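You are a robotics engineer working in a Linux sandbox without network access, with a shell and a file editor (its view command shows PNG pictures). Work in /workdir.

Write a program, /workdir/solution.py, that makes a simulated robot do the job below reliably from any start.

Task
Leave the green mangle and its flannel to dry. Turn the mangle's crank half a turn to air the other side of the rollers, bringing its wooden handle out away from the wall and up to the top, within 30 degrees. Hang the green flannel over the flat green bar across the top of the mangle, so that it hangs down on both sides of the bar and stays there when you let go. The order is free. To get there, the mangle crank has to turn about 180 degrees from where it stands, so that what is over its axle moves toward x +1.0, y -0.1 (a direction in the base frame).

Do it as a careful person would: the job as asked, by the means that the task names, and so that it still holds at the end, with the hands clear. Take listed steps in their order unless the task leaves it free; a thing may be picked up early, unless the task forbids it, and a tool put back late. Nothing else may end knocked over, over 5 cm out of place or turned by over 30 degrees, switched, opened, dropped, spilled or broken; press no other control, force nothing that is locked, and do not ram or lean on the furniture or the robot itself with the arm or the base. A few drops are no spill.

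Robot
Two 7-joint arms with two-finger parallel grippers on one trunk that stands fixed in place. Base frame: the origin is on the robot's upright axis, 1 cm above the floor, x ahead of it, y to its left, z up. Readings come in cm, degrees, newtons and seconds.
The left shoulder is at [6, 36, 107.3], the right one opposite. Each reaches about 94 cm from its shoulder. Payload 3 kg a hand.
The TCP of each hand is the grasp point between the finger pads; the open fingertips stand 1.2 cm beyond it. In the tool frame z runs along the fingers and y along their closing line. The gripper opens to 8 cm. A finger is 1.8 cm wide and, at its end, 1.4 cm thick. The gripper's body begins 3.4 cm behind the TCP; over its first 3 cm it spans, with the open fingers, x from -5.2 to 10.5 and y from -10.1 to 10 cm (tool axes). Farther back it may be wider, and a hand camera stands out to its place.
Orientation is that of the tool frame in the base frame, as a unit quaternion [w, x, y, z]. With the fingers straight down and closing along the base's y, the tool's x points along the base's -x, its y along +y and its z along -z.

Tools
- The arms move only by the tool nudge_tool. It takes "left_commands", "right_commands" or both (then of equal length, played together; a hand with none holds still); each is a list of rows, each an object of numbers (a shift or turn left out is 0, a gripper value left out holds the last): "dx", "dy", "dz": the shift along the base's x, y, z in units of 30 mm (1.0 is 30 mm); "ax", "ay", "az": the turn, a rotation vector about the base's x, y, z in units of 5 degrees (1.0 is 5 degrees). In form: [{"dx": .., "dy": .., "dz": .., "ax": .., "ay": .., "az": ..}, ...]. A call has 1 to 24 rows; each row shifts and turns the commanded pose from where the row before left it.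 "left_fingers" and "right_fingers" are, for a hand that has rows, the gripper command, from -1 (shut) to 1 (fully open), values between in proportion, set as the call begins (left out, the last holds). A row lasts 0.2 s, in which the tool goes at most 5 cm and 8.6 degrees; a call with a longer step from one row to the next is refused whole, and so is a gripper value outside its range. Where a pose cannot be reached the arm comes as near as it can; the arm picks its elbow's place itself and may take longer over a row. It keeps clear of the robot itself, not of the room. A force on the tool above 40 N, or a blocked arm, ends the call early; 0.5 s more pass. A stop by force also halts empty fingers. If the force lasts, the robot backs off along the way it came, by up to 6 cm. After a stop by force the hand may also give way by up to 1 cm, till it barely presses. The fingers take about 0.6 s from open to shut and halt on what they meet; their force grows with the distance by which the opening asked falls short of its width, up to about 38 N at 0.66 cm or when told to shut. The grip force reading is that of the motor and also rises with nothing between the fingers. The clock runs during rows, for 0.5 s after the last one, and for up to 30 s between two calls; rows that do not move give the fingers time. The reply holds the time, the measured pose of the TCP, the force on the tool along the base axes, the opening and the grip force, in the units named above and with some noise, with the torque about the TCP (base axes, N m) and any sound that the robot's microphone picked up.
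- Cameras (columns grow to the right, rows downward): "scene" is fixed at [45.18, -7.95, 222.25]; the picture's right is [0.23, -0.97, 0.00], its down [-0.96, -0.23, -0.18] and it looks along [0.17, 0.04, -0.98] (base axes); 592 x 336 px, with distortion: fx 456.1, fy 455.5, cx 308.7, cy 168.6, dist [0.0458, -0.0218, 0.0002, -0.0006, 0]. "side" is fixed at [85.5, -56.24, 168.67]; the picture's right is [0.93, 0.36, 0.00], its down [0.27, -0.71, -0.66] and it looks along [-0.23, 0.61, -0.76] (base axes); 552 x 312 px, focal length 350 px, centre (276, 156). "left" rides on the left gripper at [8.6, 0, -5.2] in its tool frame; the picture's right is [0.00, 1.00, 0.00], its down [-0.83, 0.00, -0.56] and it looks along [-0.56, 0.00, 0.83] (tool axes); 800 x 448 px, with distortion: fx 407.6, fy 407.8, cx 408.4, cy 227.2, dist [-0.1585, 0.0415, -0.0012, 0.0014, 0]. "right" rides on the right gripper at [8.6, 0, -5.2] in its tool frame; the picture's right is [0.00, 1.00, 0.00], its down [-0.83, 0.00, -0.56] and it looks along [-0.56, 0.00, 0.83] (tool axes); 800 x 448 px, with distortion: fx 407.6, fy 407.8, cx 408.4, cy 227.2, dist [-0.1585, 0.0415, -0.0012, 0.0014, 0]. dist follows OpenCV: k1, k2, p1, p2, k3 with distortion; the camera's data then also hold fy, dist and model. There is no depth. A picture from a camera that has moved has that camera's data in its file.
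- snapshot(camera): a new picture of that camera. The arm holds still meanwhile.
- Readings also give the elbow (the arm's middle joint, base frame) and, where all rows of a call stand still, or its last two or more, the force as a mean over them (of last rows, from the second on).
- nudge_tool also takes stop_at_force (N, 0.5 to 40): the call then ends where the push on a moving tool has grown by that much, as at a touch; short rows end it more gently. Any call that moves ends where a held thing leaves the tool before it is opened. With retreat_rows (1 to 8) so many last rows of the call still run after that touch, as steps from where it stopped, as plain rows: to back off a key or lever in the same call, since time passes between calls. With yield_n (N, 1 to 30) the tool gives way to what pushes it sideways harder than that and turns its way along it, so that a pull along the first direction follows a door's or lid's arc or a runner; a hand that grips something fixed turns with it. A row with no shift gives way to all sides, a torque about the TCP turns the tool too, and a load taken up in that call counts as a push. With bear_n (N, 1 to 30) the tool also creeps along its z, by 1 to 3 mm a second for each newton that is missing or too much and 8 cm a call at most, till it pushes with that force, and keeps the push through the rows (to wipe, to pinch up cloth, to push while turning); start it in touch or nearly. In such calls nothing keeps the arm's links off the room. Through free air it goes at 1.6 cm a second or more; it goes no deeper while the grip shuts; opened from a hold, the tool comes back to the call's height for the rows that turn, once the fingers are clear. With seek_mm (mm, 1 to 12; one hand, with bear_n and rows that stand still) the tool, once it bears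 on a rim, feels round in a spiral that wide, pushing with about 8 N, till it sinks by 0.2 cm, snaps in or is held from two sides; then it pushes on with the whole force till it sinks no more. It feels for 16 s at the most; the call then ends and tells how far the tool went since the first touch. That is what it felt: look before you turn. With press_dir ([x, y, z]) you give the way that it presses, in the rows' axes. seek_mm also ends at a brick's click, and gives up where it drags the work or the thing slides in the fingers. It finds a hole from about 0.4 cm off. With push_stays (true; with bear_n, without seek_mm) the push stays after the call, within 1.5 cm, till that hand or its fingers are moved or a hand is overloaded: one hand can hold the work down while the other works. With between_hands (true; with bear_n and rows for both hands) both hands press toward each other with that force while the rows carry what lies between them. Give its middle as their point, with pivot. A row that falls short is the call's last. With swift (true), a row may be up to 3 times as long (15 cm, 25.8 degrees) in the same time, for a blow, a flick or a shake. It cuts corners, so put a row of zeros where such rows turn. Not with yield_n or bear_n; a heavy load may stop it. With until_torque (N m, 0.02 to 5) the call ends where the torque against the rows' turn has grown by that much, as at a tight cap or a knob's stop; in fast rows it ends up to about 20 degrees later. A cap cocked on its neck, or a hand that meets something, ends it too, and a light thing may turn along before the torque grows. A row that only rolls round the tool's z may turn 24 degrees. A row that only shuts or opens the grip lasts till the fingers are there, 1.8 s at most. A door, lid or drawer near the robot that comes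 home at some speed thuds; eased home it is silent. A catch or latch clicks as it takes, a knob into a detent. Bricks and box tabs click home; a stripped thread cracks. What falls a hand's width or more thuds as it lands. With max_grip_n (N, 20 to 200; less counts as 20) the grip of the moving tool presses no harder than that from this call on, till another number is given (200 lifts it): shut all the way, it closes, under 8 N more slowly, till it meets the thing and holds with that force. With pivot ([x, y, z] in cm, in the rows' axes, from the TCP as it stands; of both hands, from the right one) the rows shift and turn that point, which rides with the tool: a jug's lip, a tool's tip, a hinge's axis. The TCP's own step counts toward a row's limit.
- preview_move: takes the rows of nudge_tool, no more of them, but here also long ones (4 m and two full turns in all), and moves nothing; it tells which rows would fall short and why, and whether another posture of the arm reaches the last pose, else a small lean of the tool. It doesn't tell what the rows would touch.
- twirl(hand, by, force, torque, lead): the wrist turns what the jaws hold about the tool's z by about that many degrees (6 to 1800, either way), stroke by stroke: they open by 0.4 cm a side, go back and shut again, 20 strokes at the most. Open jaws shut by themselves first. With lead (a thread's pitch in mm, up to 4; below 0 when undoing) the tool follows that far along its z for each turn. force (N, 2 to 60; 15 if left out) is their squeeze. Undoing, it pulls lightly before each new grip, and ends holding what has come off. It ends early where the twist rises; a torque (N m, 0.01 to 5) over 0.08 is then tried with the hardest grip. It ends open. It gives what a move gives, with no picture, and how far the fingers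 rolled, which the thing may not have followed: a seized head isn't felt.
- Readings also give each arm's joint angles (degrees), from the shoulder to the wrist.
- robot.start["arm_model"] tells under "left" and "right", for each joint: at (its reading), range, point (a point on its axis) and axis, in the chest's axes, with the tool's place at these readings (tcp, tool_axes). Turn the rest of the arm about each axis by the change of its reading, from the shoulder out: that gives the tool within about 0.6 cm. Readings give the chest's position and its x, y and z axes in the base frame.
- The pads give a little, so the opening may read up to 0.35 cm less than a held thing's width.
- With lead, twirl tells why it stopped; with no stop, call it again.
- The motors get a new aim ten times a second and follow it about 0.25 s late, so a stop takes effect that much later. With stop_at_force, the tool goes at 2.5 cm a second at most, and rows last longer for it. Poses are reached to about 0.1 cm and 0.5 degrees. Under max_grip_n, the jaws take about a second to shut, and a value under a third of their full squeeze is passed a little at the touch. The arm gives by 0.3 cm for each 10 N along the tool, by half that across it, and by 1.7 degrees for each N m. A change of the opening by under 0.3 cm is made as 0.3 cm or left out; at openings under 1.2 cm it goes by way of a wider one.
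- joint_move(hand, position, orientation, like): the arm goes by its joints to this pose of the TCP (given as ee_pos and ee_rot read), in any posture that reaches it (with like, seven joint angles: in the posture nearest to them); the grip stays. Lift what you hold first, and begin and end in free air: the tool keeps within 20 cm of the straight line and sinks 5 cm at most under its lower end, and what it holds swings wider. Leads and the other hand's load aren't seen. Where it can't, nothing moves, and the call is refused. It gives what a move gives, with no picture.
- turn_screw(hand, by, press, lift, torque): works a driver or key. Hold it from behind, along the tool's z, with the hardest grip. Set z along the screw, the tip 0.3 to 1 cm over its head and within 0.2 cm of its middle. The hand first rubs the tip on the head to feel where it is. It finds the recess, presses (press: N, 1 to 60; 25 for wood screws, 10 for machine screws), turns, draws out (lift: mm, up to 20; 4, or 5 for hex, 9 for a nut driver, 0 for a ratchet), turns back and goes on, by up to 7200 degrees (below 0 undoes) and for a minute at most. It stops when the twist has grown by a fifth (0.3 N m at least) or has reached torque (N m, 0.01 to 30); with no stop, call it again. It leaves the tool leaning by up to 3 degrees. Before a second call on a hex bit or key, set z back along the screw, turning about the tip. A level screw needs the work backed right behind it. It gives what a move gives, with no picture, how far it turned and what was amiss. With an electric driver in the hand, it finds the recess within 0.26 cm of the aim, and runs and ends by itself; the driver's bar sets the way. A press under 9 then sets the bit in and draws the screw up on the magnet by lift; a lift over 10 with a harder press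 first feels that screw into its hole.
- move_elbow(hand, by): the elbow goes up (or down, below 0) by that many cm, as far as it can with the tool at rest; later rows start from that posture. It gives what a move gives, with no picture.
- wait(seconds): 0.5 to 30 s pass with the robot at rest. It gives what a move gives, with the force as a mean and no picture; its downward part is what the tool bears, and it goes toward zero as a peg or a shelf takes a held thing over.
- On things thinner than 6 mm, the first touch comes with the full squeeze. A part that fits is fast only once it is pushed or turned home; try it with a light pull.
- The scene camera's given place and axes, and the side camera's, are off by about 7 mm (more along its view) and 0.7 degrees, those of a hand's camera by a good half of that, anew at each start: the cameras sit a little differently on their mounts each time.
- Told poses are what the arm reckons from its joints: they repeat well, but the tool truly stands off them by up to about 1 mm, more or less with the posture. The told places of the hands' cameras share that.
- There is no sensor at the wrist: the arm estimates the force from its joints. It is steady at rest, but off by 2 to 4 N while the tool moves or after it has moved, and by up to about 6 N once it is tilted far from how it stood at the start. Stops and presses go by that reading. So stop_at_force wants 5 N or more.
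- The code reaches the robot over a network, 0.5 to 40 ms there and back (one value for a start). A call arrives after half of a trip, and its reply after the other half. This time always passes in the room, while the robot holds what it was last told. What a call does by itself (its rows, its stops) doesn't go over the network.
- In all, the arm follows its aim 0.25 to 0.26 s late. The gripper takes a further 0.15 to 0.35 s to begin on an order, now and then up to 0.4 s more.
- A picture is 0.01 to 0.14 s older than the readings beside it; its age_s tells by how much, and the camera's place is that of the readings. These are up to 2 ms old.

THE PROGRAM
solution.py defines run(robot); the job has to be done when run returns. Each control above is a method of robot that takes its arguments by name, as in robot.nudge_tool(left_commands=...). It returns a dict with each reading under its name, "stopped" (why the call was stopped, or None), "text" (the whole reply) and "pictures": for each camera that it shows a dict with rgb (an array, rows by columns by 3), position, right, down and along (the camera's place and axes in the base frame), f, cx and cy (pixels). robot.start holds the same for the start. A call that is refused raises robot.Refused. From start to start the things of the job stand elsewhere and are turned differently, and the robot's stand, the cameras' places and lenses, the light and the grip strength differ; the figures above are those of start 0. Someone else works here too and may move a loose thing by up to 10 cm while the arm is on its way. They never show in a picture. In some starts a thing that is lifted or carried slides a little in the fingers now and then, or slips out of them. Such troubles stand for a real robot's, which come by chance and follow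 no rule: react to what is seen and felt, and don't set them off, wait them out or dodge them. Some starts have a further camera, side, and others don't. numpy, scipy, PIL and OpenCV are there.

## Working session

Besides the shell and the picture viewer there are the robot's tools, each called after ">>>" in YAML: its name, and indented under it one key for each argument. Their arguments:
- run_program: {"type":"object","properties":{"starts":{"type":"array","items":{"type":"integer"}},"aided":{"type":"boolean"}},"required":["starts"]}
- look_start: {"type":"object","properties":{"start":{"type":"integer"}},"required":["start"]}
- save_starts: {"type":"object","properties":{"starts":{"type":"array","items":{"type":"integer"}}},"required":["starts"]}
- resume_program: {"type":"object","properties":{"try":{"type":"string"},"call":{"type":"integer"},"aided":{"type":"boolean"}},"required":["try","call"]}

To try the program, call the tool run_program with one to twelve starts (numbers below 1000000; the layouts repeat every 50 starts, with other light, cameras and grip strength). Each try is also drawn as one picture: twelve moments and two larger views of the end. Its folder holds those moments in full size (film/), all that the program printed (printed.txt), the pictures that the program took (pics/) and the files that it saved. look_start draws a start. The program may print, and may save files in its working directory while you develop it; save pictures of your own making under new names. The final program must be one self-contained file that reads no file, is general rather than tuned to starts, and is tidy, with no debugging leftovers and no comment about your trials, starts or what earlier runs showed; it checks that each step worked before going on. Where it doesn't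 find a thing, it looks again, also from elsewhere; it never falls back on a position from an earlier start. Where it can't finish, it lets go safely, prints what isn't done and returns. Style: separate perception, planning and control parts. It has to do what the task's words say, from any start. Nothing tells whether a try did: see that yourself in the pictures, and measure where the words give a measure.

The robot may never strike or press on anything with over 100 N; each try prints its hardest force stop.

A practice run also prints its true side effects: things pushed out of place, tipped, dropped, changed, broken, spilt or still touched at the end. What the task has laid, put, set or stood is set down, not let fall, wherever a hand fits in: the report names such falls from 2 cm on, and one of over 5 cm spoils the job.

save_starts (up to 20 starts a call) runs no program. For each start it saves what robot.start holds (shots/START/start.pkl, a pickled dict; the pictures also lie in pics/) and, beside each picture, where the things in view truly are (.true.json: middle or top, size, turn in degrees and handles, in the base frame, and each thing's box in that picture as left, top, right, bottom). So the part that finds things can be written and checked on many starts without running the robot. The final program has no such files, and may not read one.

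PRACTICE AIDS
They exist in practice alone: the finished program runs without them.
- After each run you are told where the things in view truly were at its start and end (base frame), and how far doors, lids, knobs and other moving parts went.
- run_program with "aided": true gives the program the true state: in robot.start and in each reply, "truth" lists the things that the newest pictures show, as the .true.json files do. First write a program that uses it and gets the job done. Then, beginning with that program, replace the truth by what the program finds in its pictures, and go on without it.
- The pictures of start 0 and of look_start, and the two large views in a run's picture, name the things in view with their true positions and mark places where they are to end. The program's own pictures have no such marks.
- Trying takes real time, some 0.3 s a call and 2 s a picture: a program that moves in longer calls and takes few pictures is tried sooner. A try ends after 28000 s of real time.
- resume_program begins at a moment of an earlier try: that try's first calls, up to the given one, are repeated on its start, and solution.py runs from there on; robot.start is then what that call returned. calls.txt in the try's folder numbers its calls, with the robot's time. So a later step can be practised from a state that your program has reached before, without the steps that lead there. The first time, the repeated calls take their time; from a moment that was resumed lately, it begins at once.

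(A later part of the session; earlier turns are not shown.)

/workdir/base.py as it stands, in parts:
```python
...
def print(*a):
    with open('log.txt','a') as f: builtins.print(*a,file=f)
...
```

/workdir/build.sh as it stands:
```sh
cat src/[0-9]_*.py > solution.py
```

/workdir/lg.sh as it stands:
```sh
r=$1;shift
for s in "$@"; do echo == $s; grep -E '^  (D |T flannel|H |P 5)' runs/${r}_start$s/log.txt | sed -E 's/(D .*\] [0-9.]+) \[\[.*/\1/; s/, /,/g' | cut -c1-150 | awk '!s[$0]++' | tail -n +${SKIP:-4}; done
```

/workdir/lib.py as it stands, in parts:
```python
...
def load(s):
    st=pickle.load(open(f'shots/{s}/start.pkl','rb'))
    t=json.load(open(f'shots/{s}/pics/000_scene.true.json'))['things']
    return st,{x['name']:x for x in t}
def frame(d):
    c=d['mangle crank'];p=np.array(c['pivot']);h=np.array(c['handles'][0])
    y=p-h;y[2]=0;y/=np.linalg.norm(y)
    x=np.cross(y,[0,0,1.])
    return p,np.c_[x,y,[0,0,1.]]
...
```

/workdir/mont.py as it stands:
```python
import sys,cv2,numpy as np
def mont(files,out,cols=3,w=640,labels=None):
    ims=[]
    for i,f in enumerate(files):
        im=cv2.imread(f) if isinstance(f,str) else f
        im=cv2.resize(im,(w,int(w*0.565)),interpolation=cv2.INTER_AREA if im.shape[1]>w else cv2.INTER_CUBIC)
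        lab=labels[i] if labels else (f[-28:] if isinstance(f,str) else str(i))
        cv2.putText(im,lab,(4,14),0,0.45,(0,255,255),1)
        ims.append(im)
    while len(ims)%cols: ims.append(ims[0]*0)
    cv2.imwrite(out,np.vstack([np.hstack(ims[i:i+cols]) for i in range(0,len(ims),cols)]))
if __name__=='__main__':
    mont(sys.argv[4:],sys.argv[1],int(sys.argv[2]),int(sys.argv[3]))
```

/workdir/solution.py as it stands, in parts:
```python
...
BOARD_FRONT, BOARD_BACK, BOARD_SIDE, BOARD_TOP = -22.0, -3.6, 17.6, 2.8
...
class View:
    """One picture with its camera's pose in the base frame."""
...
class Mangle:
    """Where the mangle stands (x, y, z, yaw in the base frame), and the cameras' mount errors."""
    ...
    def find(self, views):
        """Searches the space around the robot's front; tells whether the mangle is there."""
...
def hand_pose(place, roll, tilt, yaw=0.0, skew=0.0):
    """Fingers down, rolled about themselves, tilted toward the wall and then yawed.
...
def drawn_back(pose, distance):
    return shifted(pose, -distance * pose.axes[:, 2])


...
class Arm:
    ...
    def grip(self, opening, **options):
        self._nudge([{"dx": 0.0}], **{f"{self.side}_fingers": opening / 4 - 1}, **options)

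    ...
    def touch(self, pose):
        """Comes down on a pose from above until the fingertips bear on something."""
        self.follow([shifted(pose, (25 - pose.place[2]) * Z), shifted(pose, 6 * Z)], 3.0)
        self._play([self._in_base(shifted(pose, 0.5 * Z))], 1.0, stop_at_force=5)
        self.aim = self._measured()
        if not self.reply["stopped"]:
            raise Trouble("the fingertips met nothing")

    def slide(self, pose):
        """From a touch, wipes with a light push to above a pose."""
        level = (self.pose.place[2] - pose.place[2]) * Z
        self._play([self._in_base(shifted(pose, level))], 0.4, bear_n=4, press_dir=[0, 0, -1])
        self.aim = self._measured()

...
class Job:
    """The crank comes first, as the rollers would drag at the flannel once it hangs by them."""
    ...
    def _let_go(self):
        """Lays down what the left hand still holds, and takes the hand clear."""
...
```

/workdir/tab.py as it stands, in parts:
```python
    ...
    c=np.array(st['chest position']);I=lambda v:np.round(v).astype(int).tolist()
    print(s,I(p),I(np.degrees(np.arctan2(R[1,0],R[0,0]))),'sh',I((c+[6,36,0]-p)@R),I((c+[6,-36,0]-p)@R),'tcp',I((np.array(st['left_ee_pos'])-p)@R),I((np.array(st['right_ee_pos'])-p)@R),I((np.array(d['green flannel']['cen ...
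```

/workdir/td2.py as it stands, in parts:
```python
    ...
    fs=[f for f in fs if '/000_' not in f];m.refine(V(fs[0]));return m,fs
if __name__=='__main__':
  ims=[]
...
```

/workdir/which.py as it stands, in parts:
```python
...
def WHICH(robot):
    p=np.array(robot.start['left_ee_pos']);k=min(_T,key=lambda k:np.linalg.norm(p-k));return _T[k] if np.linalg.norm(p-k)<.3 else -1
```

View /workdir/v/m.png

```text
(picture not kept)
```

```bash
cd /workdir; ls shots | sort -n | tr '\n' ' '; sed -n 75,260p src/2_mangle.py
```

```text
0 1 2 3 4 5 6 7 8 9 10 11 12 13 14 15 16 17 18 19 20 21 22 23 24 25 26 27 28 29 30 31 32 33 34 35 36 37 38 39 47 48 49 50 51 52 53 54 55 56 57 58 59 60 61 62 63 64 65 66 67 68 69 70 71 72 73 74 75 76 77 78 79 80 81 82 83 84 85 86 87 88 89 97 98 99 100 102 103 104 105 106 107 115 116 117 118 119 120 121 122 123 124 125 126 128 129 130 131 132 133 134 135 136 137 138 139 152 162 164 166 173 177 178 179 202 216 252 266 302 316 352 366 402 416 452 466 502 516 552     @classmethod
    def rod(cls, stuff, x, ys, z, radius):
        angles = np.linspace(0, 2 * np.pi, 20, endpoint=False)
        return cls(stuff, [(x + radius * np.cos(a), y, z + radius * np.sin(a))
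                           for a in angles for y in ys])

    def depth(self, eye, rays):
        """How far along each ray the solid begins; infinite where the ray misses it."""
        slope = rays @ self.faces[:, :3].T
        along = -(self.faces[:, :3] @ eye + self.faces[:, 3]) / np.where(slope, slope, 1e-12)
        enter = np.where(slope < 0, along, 0).max(-1)
        leave = np.where(slope >= 0, along, np.inf).min(-1)
        return np.where(enter < leave, enter, np.inf)

    def outline(self, eye, spacing=0.5):
        """Points on the outline seen from eye, and the outward direction at each."""
        middle = self.corners.mean(0)
        sight = middle - eye
        across = np.linalg.svd(sight[None])[2][1:]
        offsets = self.corners - eye
        ring = self.corners[ConvexHull(offsets @ across.T / (offsets @ sight)[:, None]).vertices]
        points, outward = [np.empty((0, 3))], [np.empty((0, 3))]
        for a, b in zip(ring, np.roll(ring, -1, 0)):
            count = int(np.linalg.norm(b - a) / spacing + 0.5)
            normal = np.cross(a - eye, b - eye)
            normal *= np.sign(normal @ (a - middle)) / np.linalg.norm(normal)
            points.append(a + np.outer((np.arange(count) + 0.5) / max(count, 1), b - a))
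            outward.append(np.tile(normal, (count, 1)))
        return np.vstack(points), np.vstack(outward)


def handle_place(angle, y):
    """A point on the handle's axis; the angle runs from the bottom by the front to the top."""
    return turn(Y, angle) @ np.array([0.0, y, -CRANK_RADIUS])


def handle_solid(angle):
    x, _, z = handle_place(angle, 0.0)
    return Solid.rod("wood", x, HANDLE_ENDS, z, HANDLE_RADIUS)


FIXED_PARTS = [
    Solid.box("wood", (BOARD_FRONT, BOARD_BACK), (-BOARD_SIDE, BOARD_SIDE), (1.6, BOARD_TOP), 0.15),
    Solid.box("wood", (3.6, 29.5), (-17.4, 17.4), (-2.0, 2.3), 0.1),
    Solid.box("paint", (-BAR_HALF, BAR_HALF), (-20.0, 20.0), (13.9, BAR_TOP), 0.35),
    Solid.box("paint", (-4.35, 4.35), (-20.0, -17.85), (-10.0, 13.9), 0.35),
    Solid.box("paint", (-4.35, 4.35), (17.85, 20.0), (-10.0, 13.9), 0.35),
    Solid.rod("roller", 0.0, (-17.0, 17.0), 0.0, 3.2),
    Solid.rod("roller", 0.0, (-17.0, 17.0), 6.4, 3.2),
]


def stuff_along(parts, eye, points):
    """What the sight lines through these points meet first."""
    depths = np.array([part.depth(eye, points - eye) for part in parts])
    stuffs = np.array([part.stuff for part in parts])
    return np.where(np.isfinite(depths.min(0)), stuffs[depths.argmin(0)], "")


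def match_outline(view, pose, part, parts, reach):
    """Pairs a part's visible outline with the picture's edges, up to reach pixels from it.

    Gives the model points, the edge pixels, the edges' normals and the number of points tried.
    """
    points, outward = part.outline(pose.place)
    pixels = view.pixels(pose, points)
    clear = (view.holds(pixels, reach + 6)
             & (stuff_along(parts, pose.place, points + 0.3 * outward) != part.stuff))
    for other in parts:
        if other is not part:
            clear &= other.depth(pose.place, points - 0.3 * outward - pose.place) > 1
    points, outward, pixels = points[clear], outward[clear], pixels[clear]
    tangents = view.pixels(pose, points + 0.002 * np.cross(outward, points - pose.place)) - pixels
    normals = tangents[:, ::-1] * (-1, 1) / np.linalg.norm(tangents, axis=1, keepdims=True)

    steps = np.arange(-reach - 5, reach + 6)
    lines = pixels[:, None] + steps[:, None] * normals[:, None]
    total = np.cumsum(view.read(view.masks[part.stuff], lines), 1)
    fall = (2 * total[:, 5:-5] - total[:, :-10] - total[:, 10:]) / 5
    best = (fall - 0.15 * abs(steps[5:-5]) / reach).argmax(1)
    colours = np.stack([view.read(view.rgb[..., k], lines) for k in range(3)], -1)
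    near = abs(steps[:-1] - steps[5:-5][best][:, None]) <= 2
    weight = np.linalg.norm(np.diff(colours, axis=1), axis=2) ** 3 * near + 1e-9
    offsets = weight @ (steps[:-1] + 0.5) / weight.sum(1)
    good = fall.max(1) > 0.65
    return points[good], (pixels + offsets[:, None] * normals)[good], normals[good], len(good)


class Mangle:
    """Where the mangle stands (x, y, z, yaw in the base frame), and the cameras' mount errors."""

    MOUNT_SPREAD = np.array([0.25, 0.25, 0.25, 0.25, 0.25, 0.25])
    MARKS = [  # places, and what wood, paint and cloth seen there count
        (grid((-20, -13, -6), around(0, 15, 5), [BOARD_TOP]), (1, -1, 1)),
        (grid((-2, 1.5), around(0, 18, 3), [BAR_TOP]), (-1, 1, 0)),
        (grid([-3.9], (-19, 19), (5, 8, 11)), (-1, 1, 0)),
        (grid([-1.5], around(0, 13.5, 3), [8.5]), (-1, -1, -1)),
        (grid((-20, -13), (-22, 22), [BOARD_TOP]), (-1, 0, -1)),
        (grid((-1, 1), (-24, 24), [BAR_TOP]), (0, -1, -1)),
        (grid([7], around(0, 15, 5), [BAR_TOP]), (0, -1, -1)),
    ]

    def __init__(self):
        self.stand = None
        self.mounts = {"left": np.zeros(6), "right": np.zeros(6)}
        self.views = []

    @property
    def frame(self):
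        return Pose(self.stand[:3], turn(Z, self.stand[3]))

    def camera(self, view, stand=None, mounts=None):
        """The pose of a view's camera in the mangle's frame."""
        stand = self.stand if stand is None else stand
        mount = (mounts or self.mounts).get(view.camera, np.zeros(6))
        back = turn(Z, -stand[3])
        return Pose(back @ (view.place + view.axes @ mount[:3] - stand[:3]),
                    back @ view.axes @ turn(mount[3:], 1.0))

    def find(self, views):
        """Searches the space around the robot's front; tells whether the mangle is there."""
        self.views = [view for view in views if view.camera in self.mounts]
        distance, bearing, height, askew = grid(around(75, 30, 3), around(0, 85, 2.5),
                                                around(88, 12, 6), around(0, 30, 10)).T
        stands = np.c_[distance * np.cos(np.radians(bearing)),
                       distance * np.sin(np.radians(bearing)), height, bearing + askew]
        stands = stands[np.argsort(-self._scores(stands, views, 9))]
        fits = []
        for x, y, z, yaw in stands[np.sort(np.unique(stands[:, 2], return_index=True)[1])]:
            near = grid(around(x, 4, 1), around(y, 4, 1), around(z, 3, 1), around(yaw, 8, 2))
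            self.stand = near[self._scores(near, views, 7).argmax()]
            self.mounts = {side: np.zeros(6) for side in self.mounts}
            fits.append((self._fit((24, 12, 6, 4)), self.stand, self.mounts))
            if fits[-1][0] > 0.75:
                break
        share, self.stand, self.mounts = max(fits, key=lambda fit: fit[0])
        return share > 0.55

    def refine(self, view):
        """Takes in one more picture; tells whether all the pictures agree with the model."""
        self.views.append(view)
        return self._fit((14, 7, 4)) > 0.5

    def _scores(self, stands, views, blur):
        turns = Rotation.from_euler("z", stands[:, 3:], degrees=True).as_matrix()
        score = np.zeros(len(stands))
        for view, (places, counts) in itertools.product(views, self.MARKS):
            worth = sum(np.float32(count) * view.masks[stuff]
                        for count, stuff in zip(counts, ("wood", "paint", "cloth")))
            points = places @ turns.transpose(0, 2, 1) + stands[:, None, :3]
            pixels = view.pixels(Pose(view.place, view.axes), points)
            score += view.read(cv2.GaussianBlur(worth, (0, 0), blur), pixels, 0).sum(1)
        return score

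    def _fit(self, reaches):
        """Pulls the model onto the pictures' edges; gives the share of its outline found there."""
        def unpack(values):
            return values[:4], {"left": values[4:10], "right": values[10:]}

        def misses(values):
            stand, mounts = unpack(values)
            errors = [((view.pixels(self.camera(view, stand, mounts), points) - edges)
                       * normals).sum(1) for view, points, edges, normals in matches]
            errors = np.concatenate(errors)
            damped = np.sign(errors) * np.sqrt(np.log1p(errors ** 2))
            return np.r_[0.3 * damped, values[4:] / np.tile(self.MOUNT_SPREAD, 2)]

        for reach in reaches:
            matches, tried = [], 0
            for view in self.views:
                found = [match_outline(view, self.camera(view), part, FIXED_PARTS, reach)
                         for part in FIXED_PARTS if part.stuff in view.masks]
                *columns, counts = zip(*found)
                matches.append((view, *map(np.vstack, columns)))
                tried += sum(counts)
            matched = sum(len(match[1]) for match in matches)
            if matched < 100:
                return 0.0
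            start = np.r_[self.stand, self.mounts["left"], self.mounts["right"]]
            self.stand, self.mounts = unpack(least_squares(misses, start, max_nfev=25).x)
        return matched / tried
```

>>> save_starts:
  starts: [731000,731001,731003,731004,731005,731006,731007,731008,731009,731010,731011,731012,731013,731014,731015,731017,731018,731019,731020,731021]

```text
shots/731000: start.pkl, pics/000_scene.true.json, pics/000_right.true.json, pics/000_left.true.json, pics/000_side.true.json
shots/731001: start.pkl, pics/000_scene.true.json, pics/000_right.true.json, pics/000_left.true.json, pics/000_side.true.json
shots/731003: start.pkl, pics/000_scene.true.json, pics/000_right.true.json, pics/000_left.true.json, pics/000_side.true.json
shots/731004: start.pkl, pics/000_scene.true.json, pics/000_right.true.json, pics/000_left.true.json, pics/000_side.true.json
shots/731005: start.pkl, pics/000_scene.true.json, pics/000_right.true.json, pics/000_left.true.json, pics/000_side.true.json
shots/731006: start.pkl, pics/000_scene.true.json, pics/000_right.true.json, pics/000_left.true.json, pics/000_side.true.json
shots/731007: start.pkl, pics/000_scene.true.json, pics/000_right.true.json, pics/000_left.true.json, pics/000_side.true.json
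shots/731008: start.pkl, pics/000_scene.true.json, pics/000_right.true.json, pics/000_left.true.json, pics/000_side.true.json
shots/731009: start.pkl, pics/000_scene.true.json, pics/000_right.true.json, pics/000_left.true.json, pics/000_side.true.json
shots/731010: start.pkl, pics/000_scene.true.json, pics/000_right.true.json, pics/000_left.true.json, pics/000_side.true.json
shots/731011: start.pkl, pics/000_scene.true.json, pics/000_right.true.json, pics/000_left.true.json, pics/000_side.true.json
shots/731012: start.pkl, pics/000_scene.true.json, pics/000_right.true.json, pics/000_left.true.json, pics/000_side.true.json
shots/731013: start.pkl, pics/000_scene.true.json, pics/000_right.true.json, pics/000_left.true.json, pics/000_side.true.json
shots/731014: start.pkl, pics/000_scene.true.json, pics/000_right.true.json, pics/000_left.true.json, pics/000_side.true.json
shots/731015: start.pkl, pics/000_scene.true.json, pics/000_right.true.json, pics/000_left.true.json, pics/000_side.true.json
shots/731017: start.pkl, pics/000_scene.true.json, pics/000_right.true.json, pics/000_left.true.json, pics/000_side.true.json
shots/731018: start.pkl, pics/000_scene.true.json, pics/000_right.true.json, pics/000_left.true.json, pics/000_side.true.json
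shots/731019: start.pkl, pics/000_scene.true.json, pics/000_right.true.json, pics/000_left.true.json, pics/000_side.true.json
shots/731020: start.pkl, pics/000_scene.true.json, pics/000_right.true.json, pics/000_left.true.json, pics/000_side.true.json
shots/731021: start.pkl, pics/000_scene.true.json, pics/000_right.true.json, pics/000_left.true.json, pics/000_side.true.json
```

>>> save_starts:
  starts: [731022,731023,731024,731025,731026,731027,731028,731029,731030,731031,731032,731033,731034,731035,731036,731037,731038,731039,731048,731049]

```text
shots/731022: start.pkl, pics/000_scene.true.json, pics/000_right.true.json, pics/000_left.true.json, pics/000_side.true.json
shots/731023: start.pkl, pics/000_scene.true.json, pics/000_right.true.json, pics/000_left.true.json, pics/000_side.true.json
shots/731024: start.pkl, pics/000_scene.true.json, pics/000_right.true.json, pics/000_left.true.json, pics/000_side.true.json
shots/731025: start.pkl, pics/000_scene.true.json, pics/000_right.true.json, pics/000_left.true.json, pics/000_side.true.json
shots/731026: start.pkl, pics/000_scene.true.json, pics/000_right.true.json, pics/000_left.true.json, pics/000_side.true.json
shots/731027: start.pkl, pics/000_scene.true.json, pics/000_right.true.json, pics/000_left.true.json, pics/000_side.true.json
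shots/731028: start.pkl, pics/000_scene.true.json, pics/000_right.true.json, pics/000_left.true.json, pics/000_side.true.json
shots/731029: start.pkl, pics/000_scene.true.json, pics/000_right.true.json, pics/000_left.true.json, pics/000_side.true.json
shots/731030: start.pkl, pics/000_scene.true.json, pics/000_right.true.json, pics/000_left.true.json, pics/000_side.true.json
shots/731031: start.pkl, pics/000_scene.true.json, pics/000_right.true.json, pics/000_left.true.json, pics/000_side.true.json
shots/731032: start.pkl, pics/000_scene.true.json, pics/000_right.true.json, pics/000_left.true.json, pics/000_side.true.json
shots/731033: start.pkl, pics/000_scene.true.json, pics/000_right.true.json, pics/000_left.true.json, pics/000_side.true.json
shots/731034: start.pkl, pics/000_scene.true.json, pics/000_right.true.json, pics/000_left.true.json, pics/000_side.true.json
shots/731035: start.pkl, pics/000_scene.true.json, pics/000_right.true.json, pics/000_left.true.json, pics/000_side.true.json
shots/731036: start.pkl, pics/000_scene.true.json, pics/000_right.true.json, pics/000_left.true.json, pics/000_side.true.json
shots/731037: start.pkl, pics/000_scene.true.json, pics/000_right.true.json, pics/000_left.true.json, pics/000_side.true.json
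shots/731038: start.pkl, pics/000_scene.true.json, pics/000_right.true.json, pics/000_left.true.json, pics/000_side.true.json
shots/731039: start.pkl, pics/000_scene.true.json, pics/000_right.true.json, pics/000_left.true.json, pics/000_side.true.json
shots/731048: start.pkl, pics/000_scene.true.json, pics/000_right.true.json, pics/000_left.true.json, pics/000_side.true.json
shots/731049: start.pkl, pics/000_scene.true.json, pics/000_right.true.json, pics/000_left.true.json, pics/000_side.true.json
```

```bash
cd /workdir && sh build.sh && cat > tfind4.py <<'E'
import os;os.environ['OMP_NUM_THREADS']='1';os.environ['OPENBLAS_NUM_THREADS']='1'
from lib import *
import solution as S,glob,time,sys
from multiprocessing import Pool
np.set_printoptions(precision=1,suppress=True,linewidth=200)
def one(n):
    st,d=load(n);p,R=frame(d);yaw=np.degrees(np.arctan2(R[1,0],R[0,0]))
    m=S.Mangle();t=time.process_time();ok=m.find([S.View(c,x) for c,x in st['pictures'].items()])
    return n,ok,np.r_[p,yaw],np.r_[(m.stand[:3]-p)@R,m.stand[3]-yaw],time.process_time()-t,(np.array(st['left_ee_pos'])-p)@R,(np.array(st['right_ee_pos'])-p)@R
if __name__=='__main__':
    ns=[n for n in sorted(int(os.path.basename(f)) for f in glob.glob('shots/*')) if n>=int(sys.argv[1])]
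    with Pool(min(6,os.cpu_count())) as P: r=P.map(one,ns)
    print('found',sum(x[1] for x in r),'of',len(r))
    for i,name in ((2,'stand'),(3,'err'),(5,'left'),(6,'right')):
        a=np.array([x[i] for x in r]);print(name,a.min(0),a.max(0))
    print('time',max(x[4] for x in r))
    for x in r:
        if not x[1] or abs(x[3]).max()>1.5 or abs(x[2][3])>15: print(x[:5])
E
python tfind4.py 1000
```

```text
found 40 of 40
stand [65.8 -0.6 88.1 -7.1] [81.1 22.  89.9  6.7]
err [-0.8 -0.6 -0.9 -0.6] [0.5 0.4 0.7 0.6]
left [-34.3  -1.2  34. ] [-6.2 15.3 44.9]
right [-35.4 -43.8  34.8] [ -8.2 -28.2  45. ]
time 3.789313532999998
```

```bash
cd /workdir && cat > inj2.py <<'E'
_CASE={0:((-14,0),(0,9),1,0),1:((-14,0),(0,-9),2,0),2:((-16,0),(3.0,5),0,1),29:((-12,0),(-3.5,-3),0,2),12:((-10,0),(0,6),0,3),27:((-19,0),(1,7),0,0)}
_G={}
_r=run
def run(robot):
    _G['c']=_CASE[WHICH(robot)];_G['f']=0;_G['w']=0;_r(robot)
_fd=Mangle.find
def _find(s,v):
    r=_fd(s,v);_G['f']+=1;return r and _G['f']>_G['c'][2]
Mangle.find=_find
_cs=crank_strokes
def crank_strokes(a,g):
    r=_cs(a,g);_G['w']+=1;k=_G['c'][3]
    if _G['w']>1 or not k: return r
    return r[:2] if k==1 else r[:3] if k==2 else [[drawn_back(p,3.5) for p in x] for x in r]
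_hf=Job.hang_flannel
def _hang(s):
    (x,y),(dx,dy)=_G['c'][:2];L=s.left
    L.grip(6);L.touch(hand_pose((x,y,BOARD_TOP),0,0));L.slide(hand_pose((x+dx,y+dy,BOARD_TOP),0,0));s._let_go();_hf(s)
Job.hang_flannel=_hang
E
sh build.sh; cat dbg.py which.py inj2.py >> solution.py; python -c "import solution"
```

```text
(no output)
```

>>> run_program:
  starts: [0,1,2,29,12,27]
  aided: true

```text
start 0: the program ran to its end; ended at 113 s after 60 calls; force stops 0; side effects: none; picture: runs/031_start0/film.png
truly, at the start (base frame, cm): mangle crank middle [80.2, 5.1, 87.1], turned to 0.0 degrees (shut 0.0, open 360.0); green flannel middle [64.7, 8.7, 90.7], its own corners [[55.0, 2.1, 86.9], [74.1, -0.2, 91.1], [76.1, 14.7, 91.1], [55.7, 16.9, 88.4]], 100% lying open; mangle top roller middle [80.4, 7.3, 94.4], turned to 0.0 degrees (shut 0.0, open 360.0); cotton pads pack middle [76.5, 53.2, 122.7], turned -93.0 degrees; cotton pads pack middle [76.6, 53.2, 120.5], turned -93.0 degrees; blue duster middle [94.1, -51.2, 144.3], its own corners [[102.2, -43.6, 144.3], [87.5, -42.9, 144.7], [86.3, -58.5, 144.3], [101.1, -59.3, 144.3]], 100% lying open; cotton pads pack middle [82.1, 52.9, 120.5], turned -94.0 degrees; cotton pads pack middle [82.2, 52.9, 122.7], turned -95.0 degrees
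truly, at the end (base frame, cm): mangle crank middle [80.2, 5.1, 88.9], turned to 178.6 degrees (shut 0.0, open 360.0); green flannel middle [80.4, 8.1, 101.5], its own corners [[85.3, -0.2, 96.9], [74.8, 1.0, 97.7], [75.5, 15.8, 98.0], [85.5, 14.6, 96.9]], 56% lying open; mangle top roller middle [80.4, 7.3, 94.4], turned to 178.6 degrees (shut 0.0, open 360.0); cotton pads pack middle [76.6, 53.2, 120.5], turned -93.0 degrees; cotton pads pack middle [76.5, 53.2, 122.7], turned -93.0 degrees
truly, parts that move: mangle crank turns from 0 (shut) to 360 (open) degrees: 0 at the start, -0.2 to 178.6 on the way, 178.6 at the end; mangle top roller turns from 0 (shut) to 360 (open) degrees: 0 at the start, -0.2 to 178.6 on the way, 178.6 at the end; spin dryer lid turns from 0 (shut) to 100 (open) degrees: -0 at the start, -0 to -0 on the way, -0 at the end; spin dryer switch turns from 0 (shut) to 20 (open) degrees: -0 at the start, -0 to -0 on the way, -0 at the end; mini lotion bottle flip top turns from 0 (shut) to 150 (open) degrees: -0 at the start, -0 to -0 on the way, -0 at the end; mini lotion bottle flip top turns from 0 (shut) to 150 (open) degrees: -0 at the start, -0 to -0 on the way, -0 at the end; mini lotion bottle flip top turns from 0 (shut) to 150 (open) degrees: -0 at the start, -0 to -0 on the way, -0 at the end; mini lotion bottle flip top turns from 0 (shut) to 150 (open) degrees: -0 at the start, -0 to -0 on the way, -0 at the end
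The crank's handle is at the top.
The flannel is hung over the bar.

start 1: the program ran to its end; ended at 124 s after 65 calls; force stops 0; side effects: none; picture: runs/031_start1/film.png
truly, at the start (base frame, cm): mangle crank middle [74.7, 10.7, 87.5], turned to 0.0 degrees (shut 0.0, open 360.0); green flannel middle [59.0, 13.4, 91.1], its own corners [[49.7, 6.1, 87.3], [69.0, 5.1, 91.5], [70.0, 20.1, 91.5], [49.5, 21.0, 88.8]], 100% lying open; mangle top roller middle [74.7, 13.0, 94.8], turned to 0.0 degrees (shut 0.0, open 360.0); cotton pads pack middle [84.8, 58.4, 123.1], turned -91.0 degrees; cotton pads crate middle [76.4, 63.0, 121.7], turned -91.0 degrees
truly, at the end (base frame, cm): mangle crank middle [74.6, 10.7, 89.3], turned to 177.9 degrees (shut 0.0, open 360.0); green flannel middle [74.9, 13.3, 101.8], its own corners [[80.6, 5.1, 98.8], [70.6, 6.1, 96.5], [70.3, 20.9, 97.1], [79.9, 20.0, 98.3]], 54% lying open; mangle top roller middle [74.7, 13.0, 94.8], turned to 177.9 degrees (shut 0.0, open 360.0)
truly, parts that move: mangle crank turns from 0 (shut) to 360 (open) degrees: 0 at the start, 0 to 177.9 on the way, 177.9 at the end; mangle top roller turns from 0 (shut) to 360 (open) degrees: 0 at the start, 0 to 177.9 on the way, 177.9 at the end; spin dryer lid turns from 0 (shut) to 100 (open) degrees: -0 at the start, -0 to -0 on the way, -0 at the end; spin dryer switch turns from 0 (shut) to 20 (open) degrees: -0 at the start, -0 to -0 on the way, -0 at the end
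The crank's handle is at the top.
The flannel is hung over the bar.

start 2: the program ran to its end; ended at 160 s after 81 calls; force stops 0; side effects: none; picture: runs/031_start2/film.png
truly, at the start (base frame, cm): mangle crank middle [70.2, 20.0, 89.1], turned to 0.0 degrees (shut 0.0, open 360.0); green flannel middle [54.3, 20.6, 92.6], its own corners [[46.0, 12.2, 88.9], [65.3, 13.6, 93.1], [64.3, 28.6, 93.1], [43.9, 26.9, 90.4]], 100% lying open; cotton pads pack middle [57.3, 66.5, 124.7], turned -82.0 degrees; cotton pads pack middle [62.9, 67.2, 124.7], turned -84.0 degrees; mangle top roller middle [69.9, 22.2, 96.4], turned to 0.0 degrees (shut 0.0, open 360.0); cotton pads pack middle [68.4, 67.8, 124.7], turned -85.0 degrees; cotton pads crate middle [65.1, 72.0, 123.2], turned -83.0 degrees
truly, at the end (base frame, cm): mangle crank middle [70.1, 20.0, 90.9], turned to 179.1 degrees (shut 0.0, open 360.0); green flannel middle [69.8, 23.8, 104.3], its own corners [[62.2, 17.1, 99.7], [74.5, 27.2, 103.1], [76.0, 26.6, 98.7], [63.8, 30.3, 101.2]], 49% lying open; mangle top roller middle [69.9, 22.2, 96.4], turned to 179.1 degrees (shut 0.0, open 360.0); cotton pads pack middle [57.3, 66.5, 124.7], turned -82.0 degrees
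truly, parts that move: mangle crank turns from 0 (shut) to 360 (open) degrees: 0 at the start, 0 to 179.1 on the way, 179.1 at the end; mangle top roller turns from 0 (shut) to 360 (open) degrees: 0 at the start, 0 to 179.1 on the way, 179.1 at the end; spin dryer lid turns from 0 (shut) to 100 (open) degrees: -0 at the start, -0 to -0 on the way, -0 at the end; spin dryer switch turns from 0 (shut) to 20 (open) degrees: -0 at the start, -0 to -0 on the way, -0 at the end; mini lotion bottle flip top turns from 0 (shut) to 150 (open) degrees: -0 at the start, -0 to -0 on the way, -0 at the end; mini lotion bottle flip top turns from 0 (shut) to 150 (open) degrees: -0 at the start, -0 to -0 on the way, -0 at the end; mini lotion bottle flip top turns from 0 (shut) to 150 (open) degrees: -0 at the start, -0 to -0 on the way, -0 at the end; mini lotion bottle flip top turns from 0 (shut) to 150 (open) degrees: -0 at the start, -0 to -0 on the way, -0 at the end
The crank's handle is at the top.
The flannel is hung over the bar.

start 29: the program ran to its end; ended at 128 s after 68 calls; force stops 0; side effects: mangle flannel on the floor; picture: runs/031_start29/film.png
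truly, at the start (base frame, cm): mangle crank middle [80.8, 4.2, 88.8], turned to 0.0 degrees (shut 0.0, open 360.0); green flannel middle [65.5, 8.5, 92.4], its own corners [[55.5, 2.3, 88.6], [74.6, -0.8, 92.8], [77.1, 14.0, 92.8], [56.9, 17.1, 90.1]], 100% lying open; cotton pads pack middle [79.2, 52.5, 124.4], turned -96.0 degrees
truly, at the end (base frame, cm): mangle crank middle [80.8, 4.2, 90.6], turned to 178.7 degrees (shut 0.0, open 360.0); green flannel middle [62.3, 5.8, 1.1], its own corners [[60.7, -7.1, 1.0], [51.1, 11.5, 1.2], [63.5, 18.7, 1.0], [73.0, -0.1, 1.0]], 100% lying open; mangle top roller middle [81.1, 6.5, 96.1], turned to 178.7 degrees (shut 0.0, open 360.0); cotton pads pack middle [79.2, 52.5, 124.4], turned -96.0 degrees
truly, parts that move: mangle crank turns from 0 (shut) to 360 (open) degrees: 0 at the start, 0 to 178.7 on the way, 178.7 at the end; mangle top roller turns from 0 (shut) to 360 (open) degrees: 0 at the start, 0 to 178.7 on the way, 178.7 at the end; spin dryer lid turns from 0 (shut) to 100 (open) degrees: -0 at the start, -0 to -0 on the way, -0 at the end; spin dryer switch turns from 0 (shut) to 20 (open) degrees: -0 at the start, -0 to -0 on the way, -0 at the end
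The crank's handle is at the top.
Looking again: the flannel is not between the fingers
The flannel is not hung over the bar: it is to be seen neither on the board nor on the bar.

start 12: the program ran to its end; ended at 117 s after 63 calls; force stops 0; side effects: none; picture: runs/031_start12/film.png
truly, at the start (base frame, cm): mangle crank middle [70.7, 8.6, 88.1], turned to 0.0 degrees (shut 0.0, open 360.0); green flannel middle [55.2, 12.0, 91.6], its own corners [[45.6, 5.2, 87.9], [64.8, 3.2, 92.0], [66.5, 18.1, 92.0], [46.1, 20.0, 89.3]], 100% lying open; cotton pads pack middle [66.2, 56.7, 123.6], turned -92.0 degrees
truly, at the end (base frame, cm): mangle crank middle [70.7, 8.6, 89.8], turned to 179.9 degrees (shut 0.0, open 360.0); green flannel middle [71.0, 11.1, 102.3], its own corners [[76.2, 2.6, 99.3], [66.5, 4.1, 97.1], [66.7, 18.9, 97.6], [76.3, 17.5, 98.8]], 55% lying open; mangle top roller middle [70.9, 10.9, 95.4], turned to 179.9 degrees (shut 0.0, open 360.0); cotton pads pack middle [66.2, 56.7, 123.6], turned -92.0 degrees
truly, parts that move: mangle crank turns from 0 (shut) to 360 (open) degrees: 0 at the start, 0 to 179.9 on the way, 179.9 at the end; mangle top roller turns from 0 (shut) to 360 (open) degrees: 0 at the start, 0 to 179.9 on the way, 179.9 at the end; spin dryer lid turns from 0 (shut) to 100 (open) degrees: -0 at the start, -0 to -0 on the way, -0 at the end; spin dryer switch turns from 0 (shut) to 20 (open) degrees: -0 at the start, -0 to -0 on the way, -0 at the end; mini lotion bottle flip top turns from 0 (shut) to 150 (open) degrees: -0 at the start, -0 to -0 on the way, -0 at the end; mini lotion bottle flip top turns from 0 (shut) to 150 (open) degrees: -0 at the start, -0 to -0 on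 the way, -0 at the end; mini lotion bottle flip top turns from 0 (shut) to 150 (open) degrees: -0 at the start, -0 to -0 on the way, -0 at the end; mini lotion bottle flip top turns from 0 (shut) to 150 (open) degrees: -0 at the start, -0 to -0 on the way, -0 at the end
Looking again: the jaws missed the handle
The crank's handle is at the top.
The flannel is hung over the bar.

start 27: the program ran to its end; ended at 109 s after 55 calls; force stops 0; side effects: none; picture: runs/031_start27/film.png
truly, at the start (base frame, cm): mangle crank middle [73.6, -2.9, 87.9], turned to 0.0 degrees (shut 0.0, open 360.0); green flannel middle [58.3, 1.5, 91.4], its own corners [[48.3, -4.7, 87.7], [67.3, -7.9, 91.9], [69.9, 6.9, 91.9], [49.7, 10.0, 89.2]], 100% lying open; blue duster middle [85.1, -59.8, 145.1], its own corners [[93.4, -52.5, 145.1], [78.8, -51.1, 145.4], [76.9, -66.7, 145.1], [91.6, -68.1, 145.1]], 100% lying open; cotton pads pack middle [72.1, 45.4, 123.5], turned -96.0 degrees
truly, at the end (base frame, cm): mangle crank middle [73.6, -2.9, 89.7], turned to 179.1 degrees (shut 0.0, open 360.0); green flannel middle [74.1, -0.2, 102.1], its own corners [[78.8, -9.0, 99.1], [69.0, -6.9, 96.9], [70.3, 7.8, 97.4], [79.8, 5.9, 98.6]], 52% lying open; mangle top roller middle [73.9, -0.6, 95.2], turned to 179.1 degrees (shut 0.0, open 360.0); cotton pads pack middle [72.1, 45.4, 123.5], turned -96.0 degrees
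truly, parts that move: mangle crank turns from 0 (shut) to 360 (open) degrees: 0 at the start, 0 to 179.1 on the way, 179.1 at the end; mangle top roller turns from 0 (shut) to 360 (open) degrees: 0 at the start, 0 to 179.1 on the way, 179.1 at the end; spin dryer lid turns from 0 (shut) to 100 (open) degrees: -0 at the start, -0 to -0 on the way, -0 at the end; spin dryer switch turns from 0 (shut) to 20 (open) degrees: -0 at the start, -0 to -0 on the way, -0 at the end; mini lotion bottle flip top turns from 0 (shut) to 150 (open) degrees: -0 at the start, -0 to -0 on the way, -0 at the end; mini lotion bottle flip top turns from 0 (shut) to 150 (open) degrees: -0 at the start, -0 to -0 on the way, -0 at the end; mini lotion bottle flip top turns from 0 (shut) to 150 (open) degrees: -0 at the start, -0 to -0 on the way, -0 at the end; mini lotion bottle flip top turns from 0 (shut) to 150 (open) degrees: -0 at the start, -0 to -0 on the way, -0 at the end
The crank's handle is at the top.
The flannel is hung over the bar.
```

```bash
cd /workdir && SKIP=2 sh lg.sh 031 29 2 0 27| grep -v "D bar 2"; grep "^N left" runs/031_start29/log.txt | tail -12 | sed -E 's/ q \[[^]]*\]//' | cut -c1-120; grep -h "\['" runs/031*/log.txt | grep -v "as much as was asked" | cut -c1-250; python mont.py v/m.png 3 520 $(ls runs/031_start29/pics/*.png | tail -9 | head -6)
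```

```text
== 29
  T flannel [-18.1  -2.8   1.3] [[-23.1,-10.7,-4.9],[-9.1,-10.6,3.1],[-8.8,4.4,3.1],[-23.3,4.2,-5.0]] top 3.4
  D board 2 [-15.9  -2.7  87.4  15.8  14.3  71.6  70. ] 0.0
  P 5 [-15.5   -7.97   2.8 ] -75 mid [-16.1  -2.    3.8]
  T flannel [-18.6  -2.9 -88.6] [[-18.6,-15.9,-88.7],[-30.4,1.4,-88.5],[-18.9,10.0,-88.7],[-7.2,-7.5,-88.7]] top -88.1
== 2
  T flannel [-13.    5.1   3.1] [[-24.2,-2.4,2.7],[-2.8,-3.1,3.1],[-1.9,11.9,3.1],[-23.6,12.6,3.0]] top 3.4
  D board 2 [-13.5   4.9  -1.8  22.3  15.1  59.8  70. ] 0.0
  P 5 [-15.5   -0.62   2.8 ] -75 mid [-13.9   5.4   3.8]
  T flannel [-13.5   0.3  21.9] [[-21.6,-0.9,14.3],[-6.5,-1.4,19.7],[-5.1,0.5,25.0],[-14.9,4.0,14.2]] top 28.9
  H reach 15.7 centroid [-0.9 -0.  -5.7] 5.8 [ 4.53  0.   20.  ]
  T flannel [ 0.6  1.1 14.2] [[-8.0,-6.1,12.7],[3.5,4.4,11.2],[6.1,3.7,6.7],[-6.2,8.3,13.4]] top 18.1
  D bar 4 [ 1.8  1.4 -0.3 20.4 13.3 48.9 74.5] 0.046
  T flannel [ 0.1  1.6 14.3] [[-8.2,-4.2,9.7],[5.2,4.4,13.1],[6.6,3.7,8.7],[-5.1,8.8,11.2]] top 17.8
  D bar 4 [ 0.1  2.1 -0.7 19.4 12.1 62.2 66.9] 0.05
== 0
  T flannel [-15.8   9.2   2.6] [[-24.9,1.6,-1.0],[-5.6,1.1,3.1],[-5.0,16.1,3.1],[-25.4,16.5,0.3]] top 3.7
  D board 2 [-15.9   9.1  -1.9  21.9  14.9  74.7  70. ] 0.001
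  D board 2 [-16.    8.8   0.7  21.6  15.   72.2  70. ] 0.014
  T flannel [-0.1  0.8 13.5] [[5.7,-7.2,9.0],[-5.1,-6.7,9.7],[-5.6,8.1,9.9],[4.5,7.7,8.9]] top 17.0
  T flannel [-0.1  0.8 13.5] [[5.4,-7.1,8.9],[-5.2,-6.7,9.7],[-5.7,8.1,10.0],[4.4,7.7,8.9]] top 17.0
  T flannel [-0.1  0.8 13.5] [[5.5,-7.1,8.9],[-5.1,-6.7,9.7],[-5.6,8.1,10.0],[4.5,7.7,8.9]] top 17.0
  D bar 4 [ 0.4  0.9 -0.2 20.4 15.2 81.6 85.4] 0.003
== 27
  T flannel [-15.1   7.    2.8] [[-25.2,-0.3,0.1],[-5.0,-1.3,3.1],[-4.0,13.7,3.1],[-25.1,14.6,1.4]] top 3.5
  D board 2 [-15.3   7.1  -3.2  22.2  15.   63.5  70. ] 0.0
  D board 2 [-15.2   6.5  -4.5  22.   14.9  60.4  70. ] 0.0
  T flannel [ 0.1  0.4 13.3] [[5.9,-7.7,10.3],[-4.1,-6.9,8.1],[-4.6,7.9,8.6],[5.1,7.2,9.8]] top 16.9
  D bar 4 [-0.2  0.8  0.1 20.6 15.2 93.3 82. ] 0.074
N left t 98.3 p [-12.4   -2.91   3.97] F [-1.8 -0.3 -0.9] w 4.99 ["stopped in row 6 (left hand): the force on the tool c
N left t 100.9 p [-12.4   -2.9    3.96] F [-4.3  0.9  5.5] w 0.0 
N left t 102.4 p [-13.41  -2.94  12.41] F [-0.5 -0.1 -2. ] w 0.0 
N left t 103.8 p [-13.41  -2.92  12.39] F [-0.5 -0.2 -1.9] w 4.99 
N left t 106.5 p [-15.27  -3.2    8.38] F [-1.4 -2.  -0.4] w 4.99 
N left t 109.3 p [-15.27  -3.12   3.96] F [-0.6  0.5 -0.7] w 4.99 ["stopped in row 6 (left hand): the force on the tool 
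N left t 111.4 p [-15.27  -3.13   3.95] F [-2.2  1.   4.5] w 0.0 
N left t 112.9 p [-16.18  -3.15  12.5 ] F [-0.3 -0.1 -1.8] w 0.0 
N left t 114.1 p [-16.23  -3.16  12.48] F [-0.6  0.  -1.4] w 4.02 
N left t 117.0 p [-15.02   2.01  30.65] F [-0.4 -0.  -0.5] w 4.02 
N left t 120.1 p [-11.97  -0.05  25.54] F [-0.3 -0.2  0. ] w 4.02 
N left t 123.1 p [-15.01   1.96  30.3 ] F [-1.1  0.5 -0.6] w 4.02 
```

View /workdir/v/m.png

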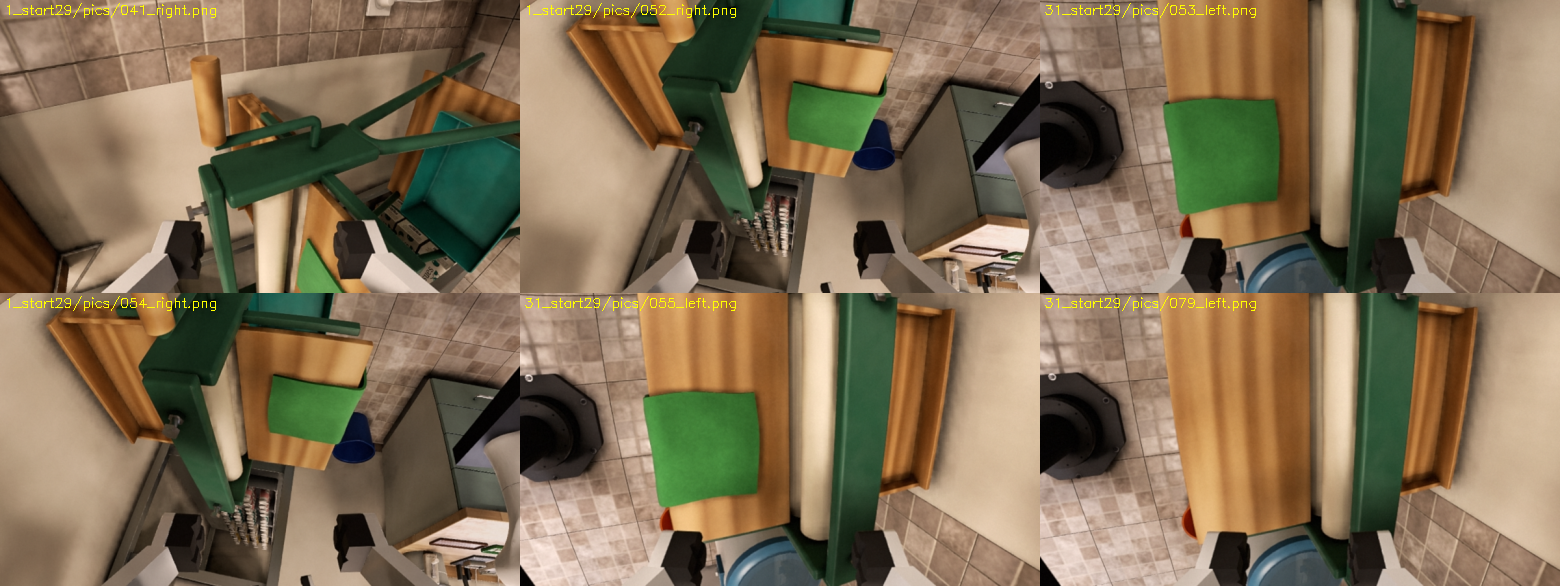

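```bash
cd /workdir && grep -A9 "P 5" runs/031_start29/log.txt | sed -E 's/ q \[[^]]*\]//' | cut -c1-140; echo; for f in runs/02[4-8]*/log.txt runs/031*/log.txt; do grep -A2 "as much as was asked" $f | grep -v "as much\|^--" | sed -E 's/.* p \[ *([-0-9.]+) +([-0-9.]+) +([-0-9.]+) *\].* w ([-0-9.]+).*/\3:\4/' | tr '\n' ' '; echo; done | cut -c1-200 | grep . | head -40
```

```text
  P 5 [-15.5   -7.97   2.8 ] -75 mid [-16.1  -2.    3.8]
  P 8 [-12.35  -2.92   2.8 ] -15 mid [-16.1  -2.    3.8]
  P 14 [-15.22  -3.14   2.8 ] -45 mid [-16.1  -2.    3.8]
N left t 80.8 p [-15.06   1.97  30.61] F [-1.1  0.7 -0.7] w 4.99 
N left t 83.4 p [-15.6   -8.05   8.62] F [-0.6 -2.1 -0.6] w 4.99 
N left t 86.0 p [-15.56  -8.12   4.45] F [-0.4  0.6  2.2] w 4.99 ["stopped in row 6 (left hand): the force on the tool changed by as much as
N left t 89.4 p [-15.52  -8.12   4.42] F [-1.7  0.5  5.1] w 0.0 
N left t 91.0 p [-16.55  -7.88  12.6 ] F [-1.6 -0.6 -1.5] w 0.0 
N left t 92.2 p [-16.56  -7.89  12.61] F [-1.6 -0.6 -1.8] w 4.99 
N left t 95.5 p [-12.44  -2.9    8.66] F [-0.9 -0.2 -2.3] w 4.99 

4.51:0.47 12.6:0.45 4.76:0.0 12.46:0.0 4.74:0.61 12.53:0.61 
4.41:0.51 12.7:0.48 
4.82:0.83 12.57:0.83 
4.37:0.03 12.61:0.03 4.82:0.0 12.57:0.0 4.94:0.86 12.5:0.73 
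4.55:0.0 12.46:0.0 4.99:1.0 12.6:0.92 5.03:0.0 12.54:0.0 4.89:1.0 12.53:0.99 4.61:0.59 12.51:0.56 
4.78:0.0 12.5:0.0 5.45:0.95 12.4:0.92 4.8:1.01 12.59:0.98 4.4:0.95 12.6:0.92 4.66:0.87 12.54:0.87 5.89:0.98 12.46:0.95 4.44:0.7 12.65:0.67 4.42:0.42 12.57:0.39 
4.57:0.49 12.68:0.46 18.26:4.35 30.89:4.35 
5.12:0.8 12.58:0.7 
4.31:0.0 12.55:0.0 4.82:0.0 12.66:0.0 5.03:0.41 12.42:0.41 5.37:0.43 10.04:0.0 5.44:0.81 12.52:0.59 
5.56:0.0 12.8:0.0 4.75:0.48 12.48:0.46 4.25:0.49 12.54:0.49 4.64:0.46 12.58:0.44 18.35:2.33 30.73:2.35 4.74:0.48 12.57:0.48 18.08:2.45 30.6:2.47 
17.99:5.99 30.81:5.99 17.95:5.99 30.77:5.99 17.97:5.99 30.8:5.99 
4.62:0.65 12.63:0.48 
4.5:0.52 12.52:0.41 18.21:5.94 30.93:5.94 18.14:5.94 30.85:5.94 
5.:0.0 12.52:0.0 5.46:0.81 12.65:0.78 4.37:0.45 12.56:0.45 4.8:0.6 12.58:0.48 
4.39:0.0 12.58:0.0 4.75:0.74 12.5:0.5 4.79:0.74 12.58:0.46 4.49:0.19 12.71:0.0 4.49:0.0 12.63:0.0 5.08:0.0 12.58:0.0 4.49:0.07 12.59:0.0 4.51:0.0 12.64:0.0 5.02:0.0 12.63:0.0 4.46:0.17 12.62:0.1 4.76:
4.66:0.0 12.67:0.0 5.57:0.87 12.6:0.85 5.51:0.92 12.46:0.64 4.66:0.87 12.73:0.87 4.62:0.78 12.67:0.78 4.54:0.38 12.6:0.35 
4.86:0.54 12.75:0.54 4.63:0.0 12.61:0.0 4.81:0.45 12.59:0.42 17.88:6.05 30.94:6.05 
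4.27:0.44 12.67:0.44 
4.28:0.47 12.7:0.46 
4.97:0.15 12.67:0.0 5.13:0.44 12.63:0.44 
4.43:0.48 12.68:0.48 18.08:5.96 30.75:5.98 
4.52:0.46 12.64:0.46 18.15:5.98 30.83:5.98 
4.41:0.45 12.63:0.43 
4.51:0.48 12.54:0.48 
4.84:6.0 30.96:6.0 
4.35:5.99 30.91:6.01 
4.72:6.0 30.83:6.0 
4.36:5.98 30.94:5.98 4.42:0.14 12.56:0.07 4.39:0.44 12.53:0.44 18.1:6.05 30.78:6.05 
4.68:6.01 30.9:6.01 
4.6:6.01 30.78:6.01 4.42:0.0 12.6:0.0 3.96:0.0 12.41:0.0 3.95:0.0 12.5:0.0 
```

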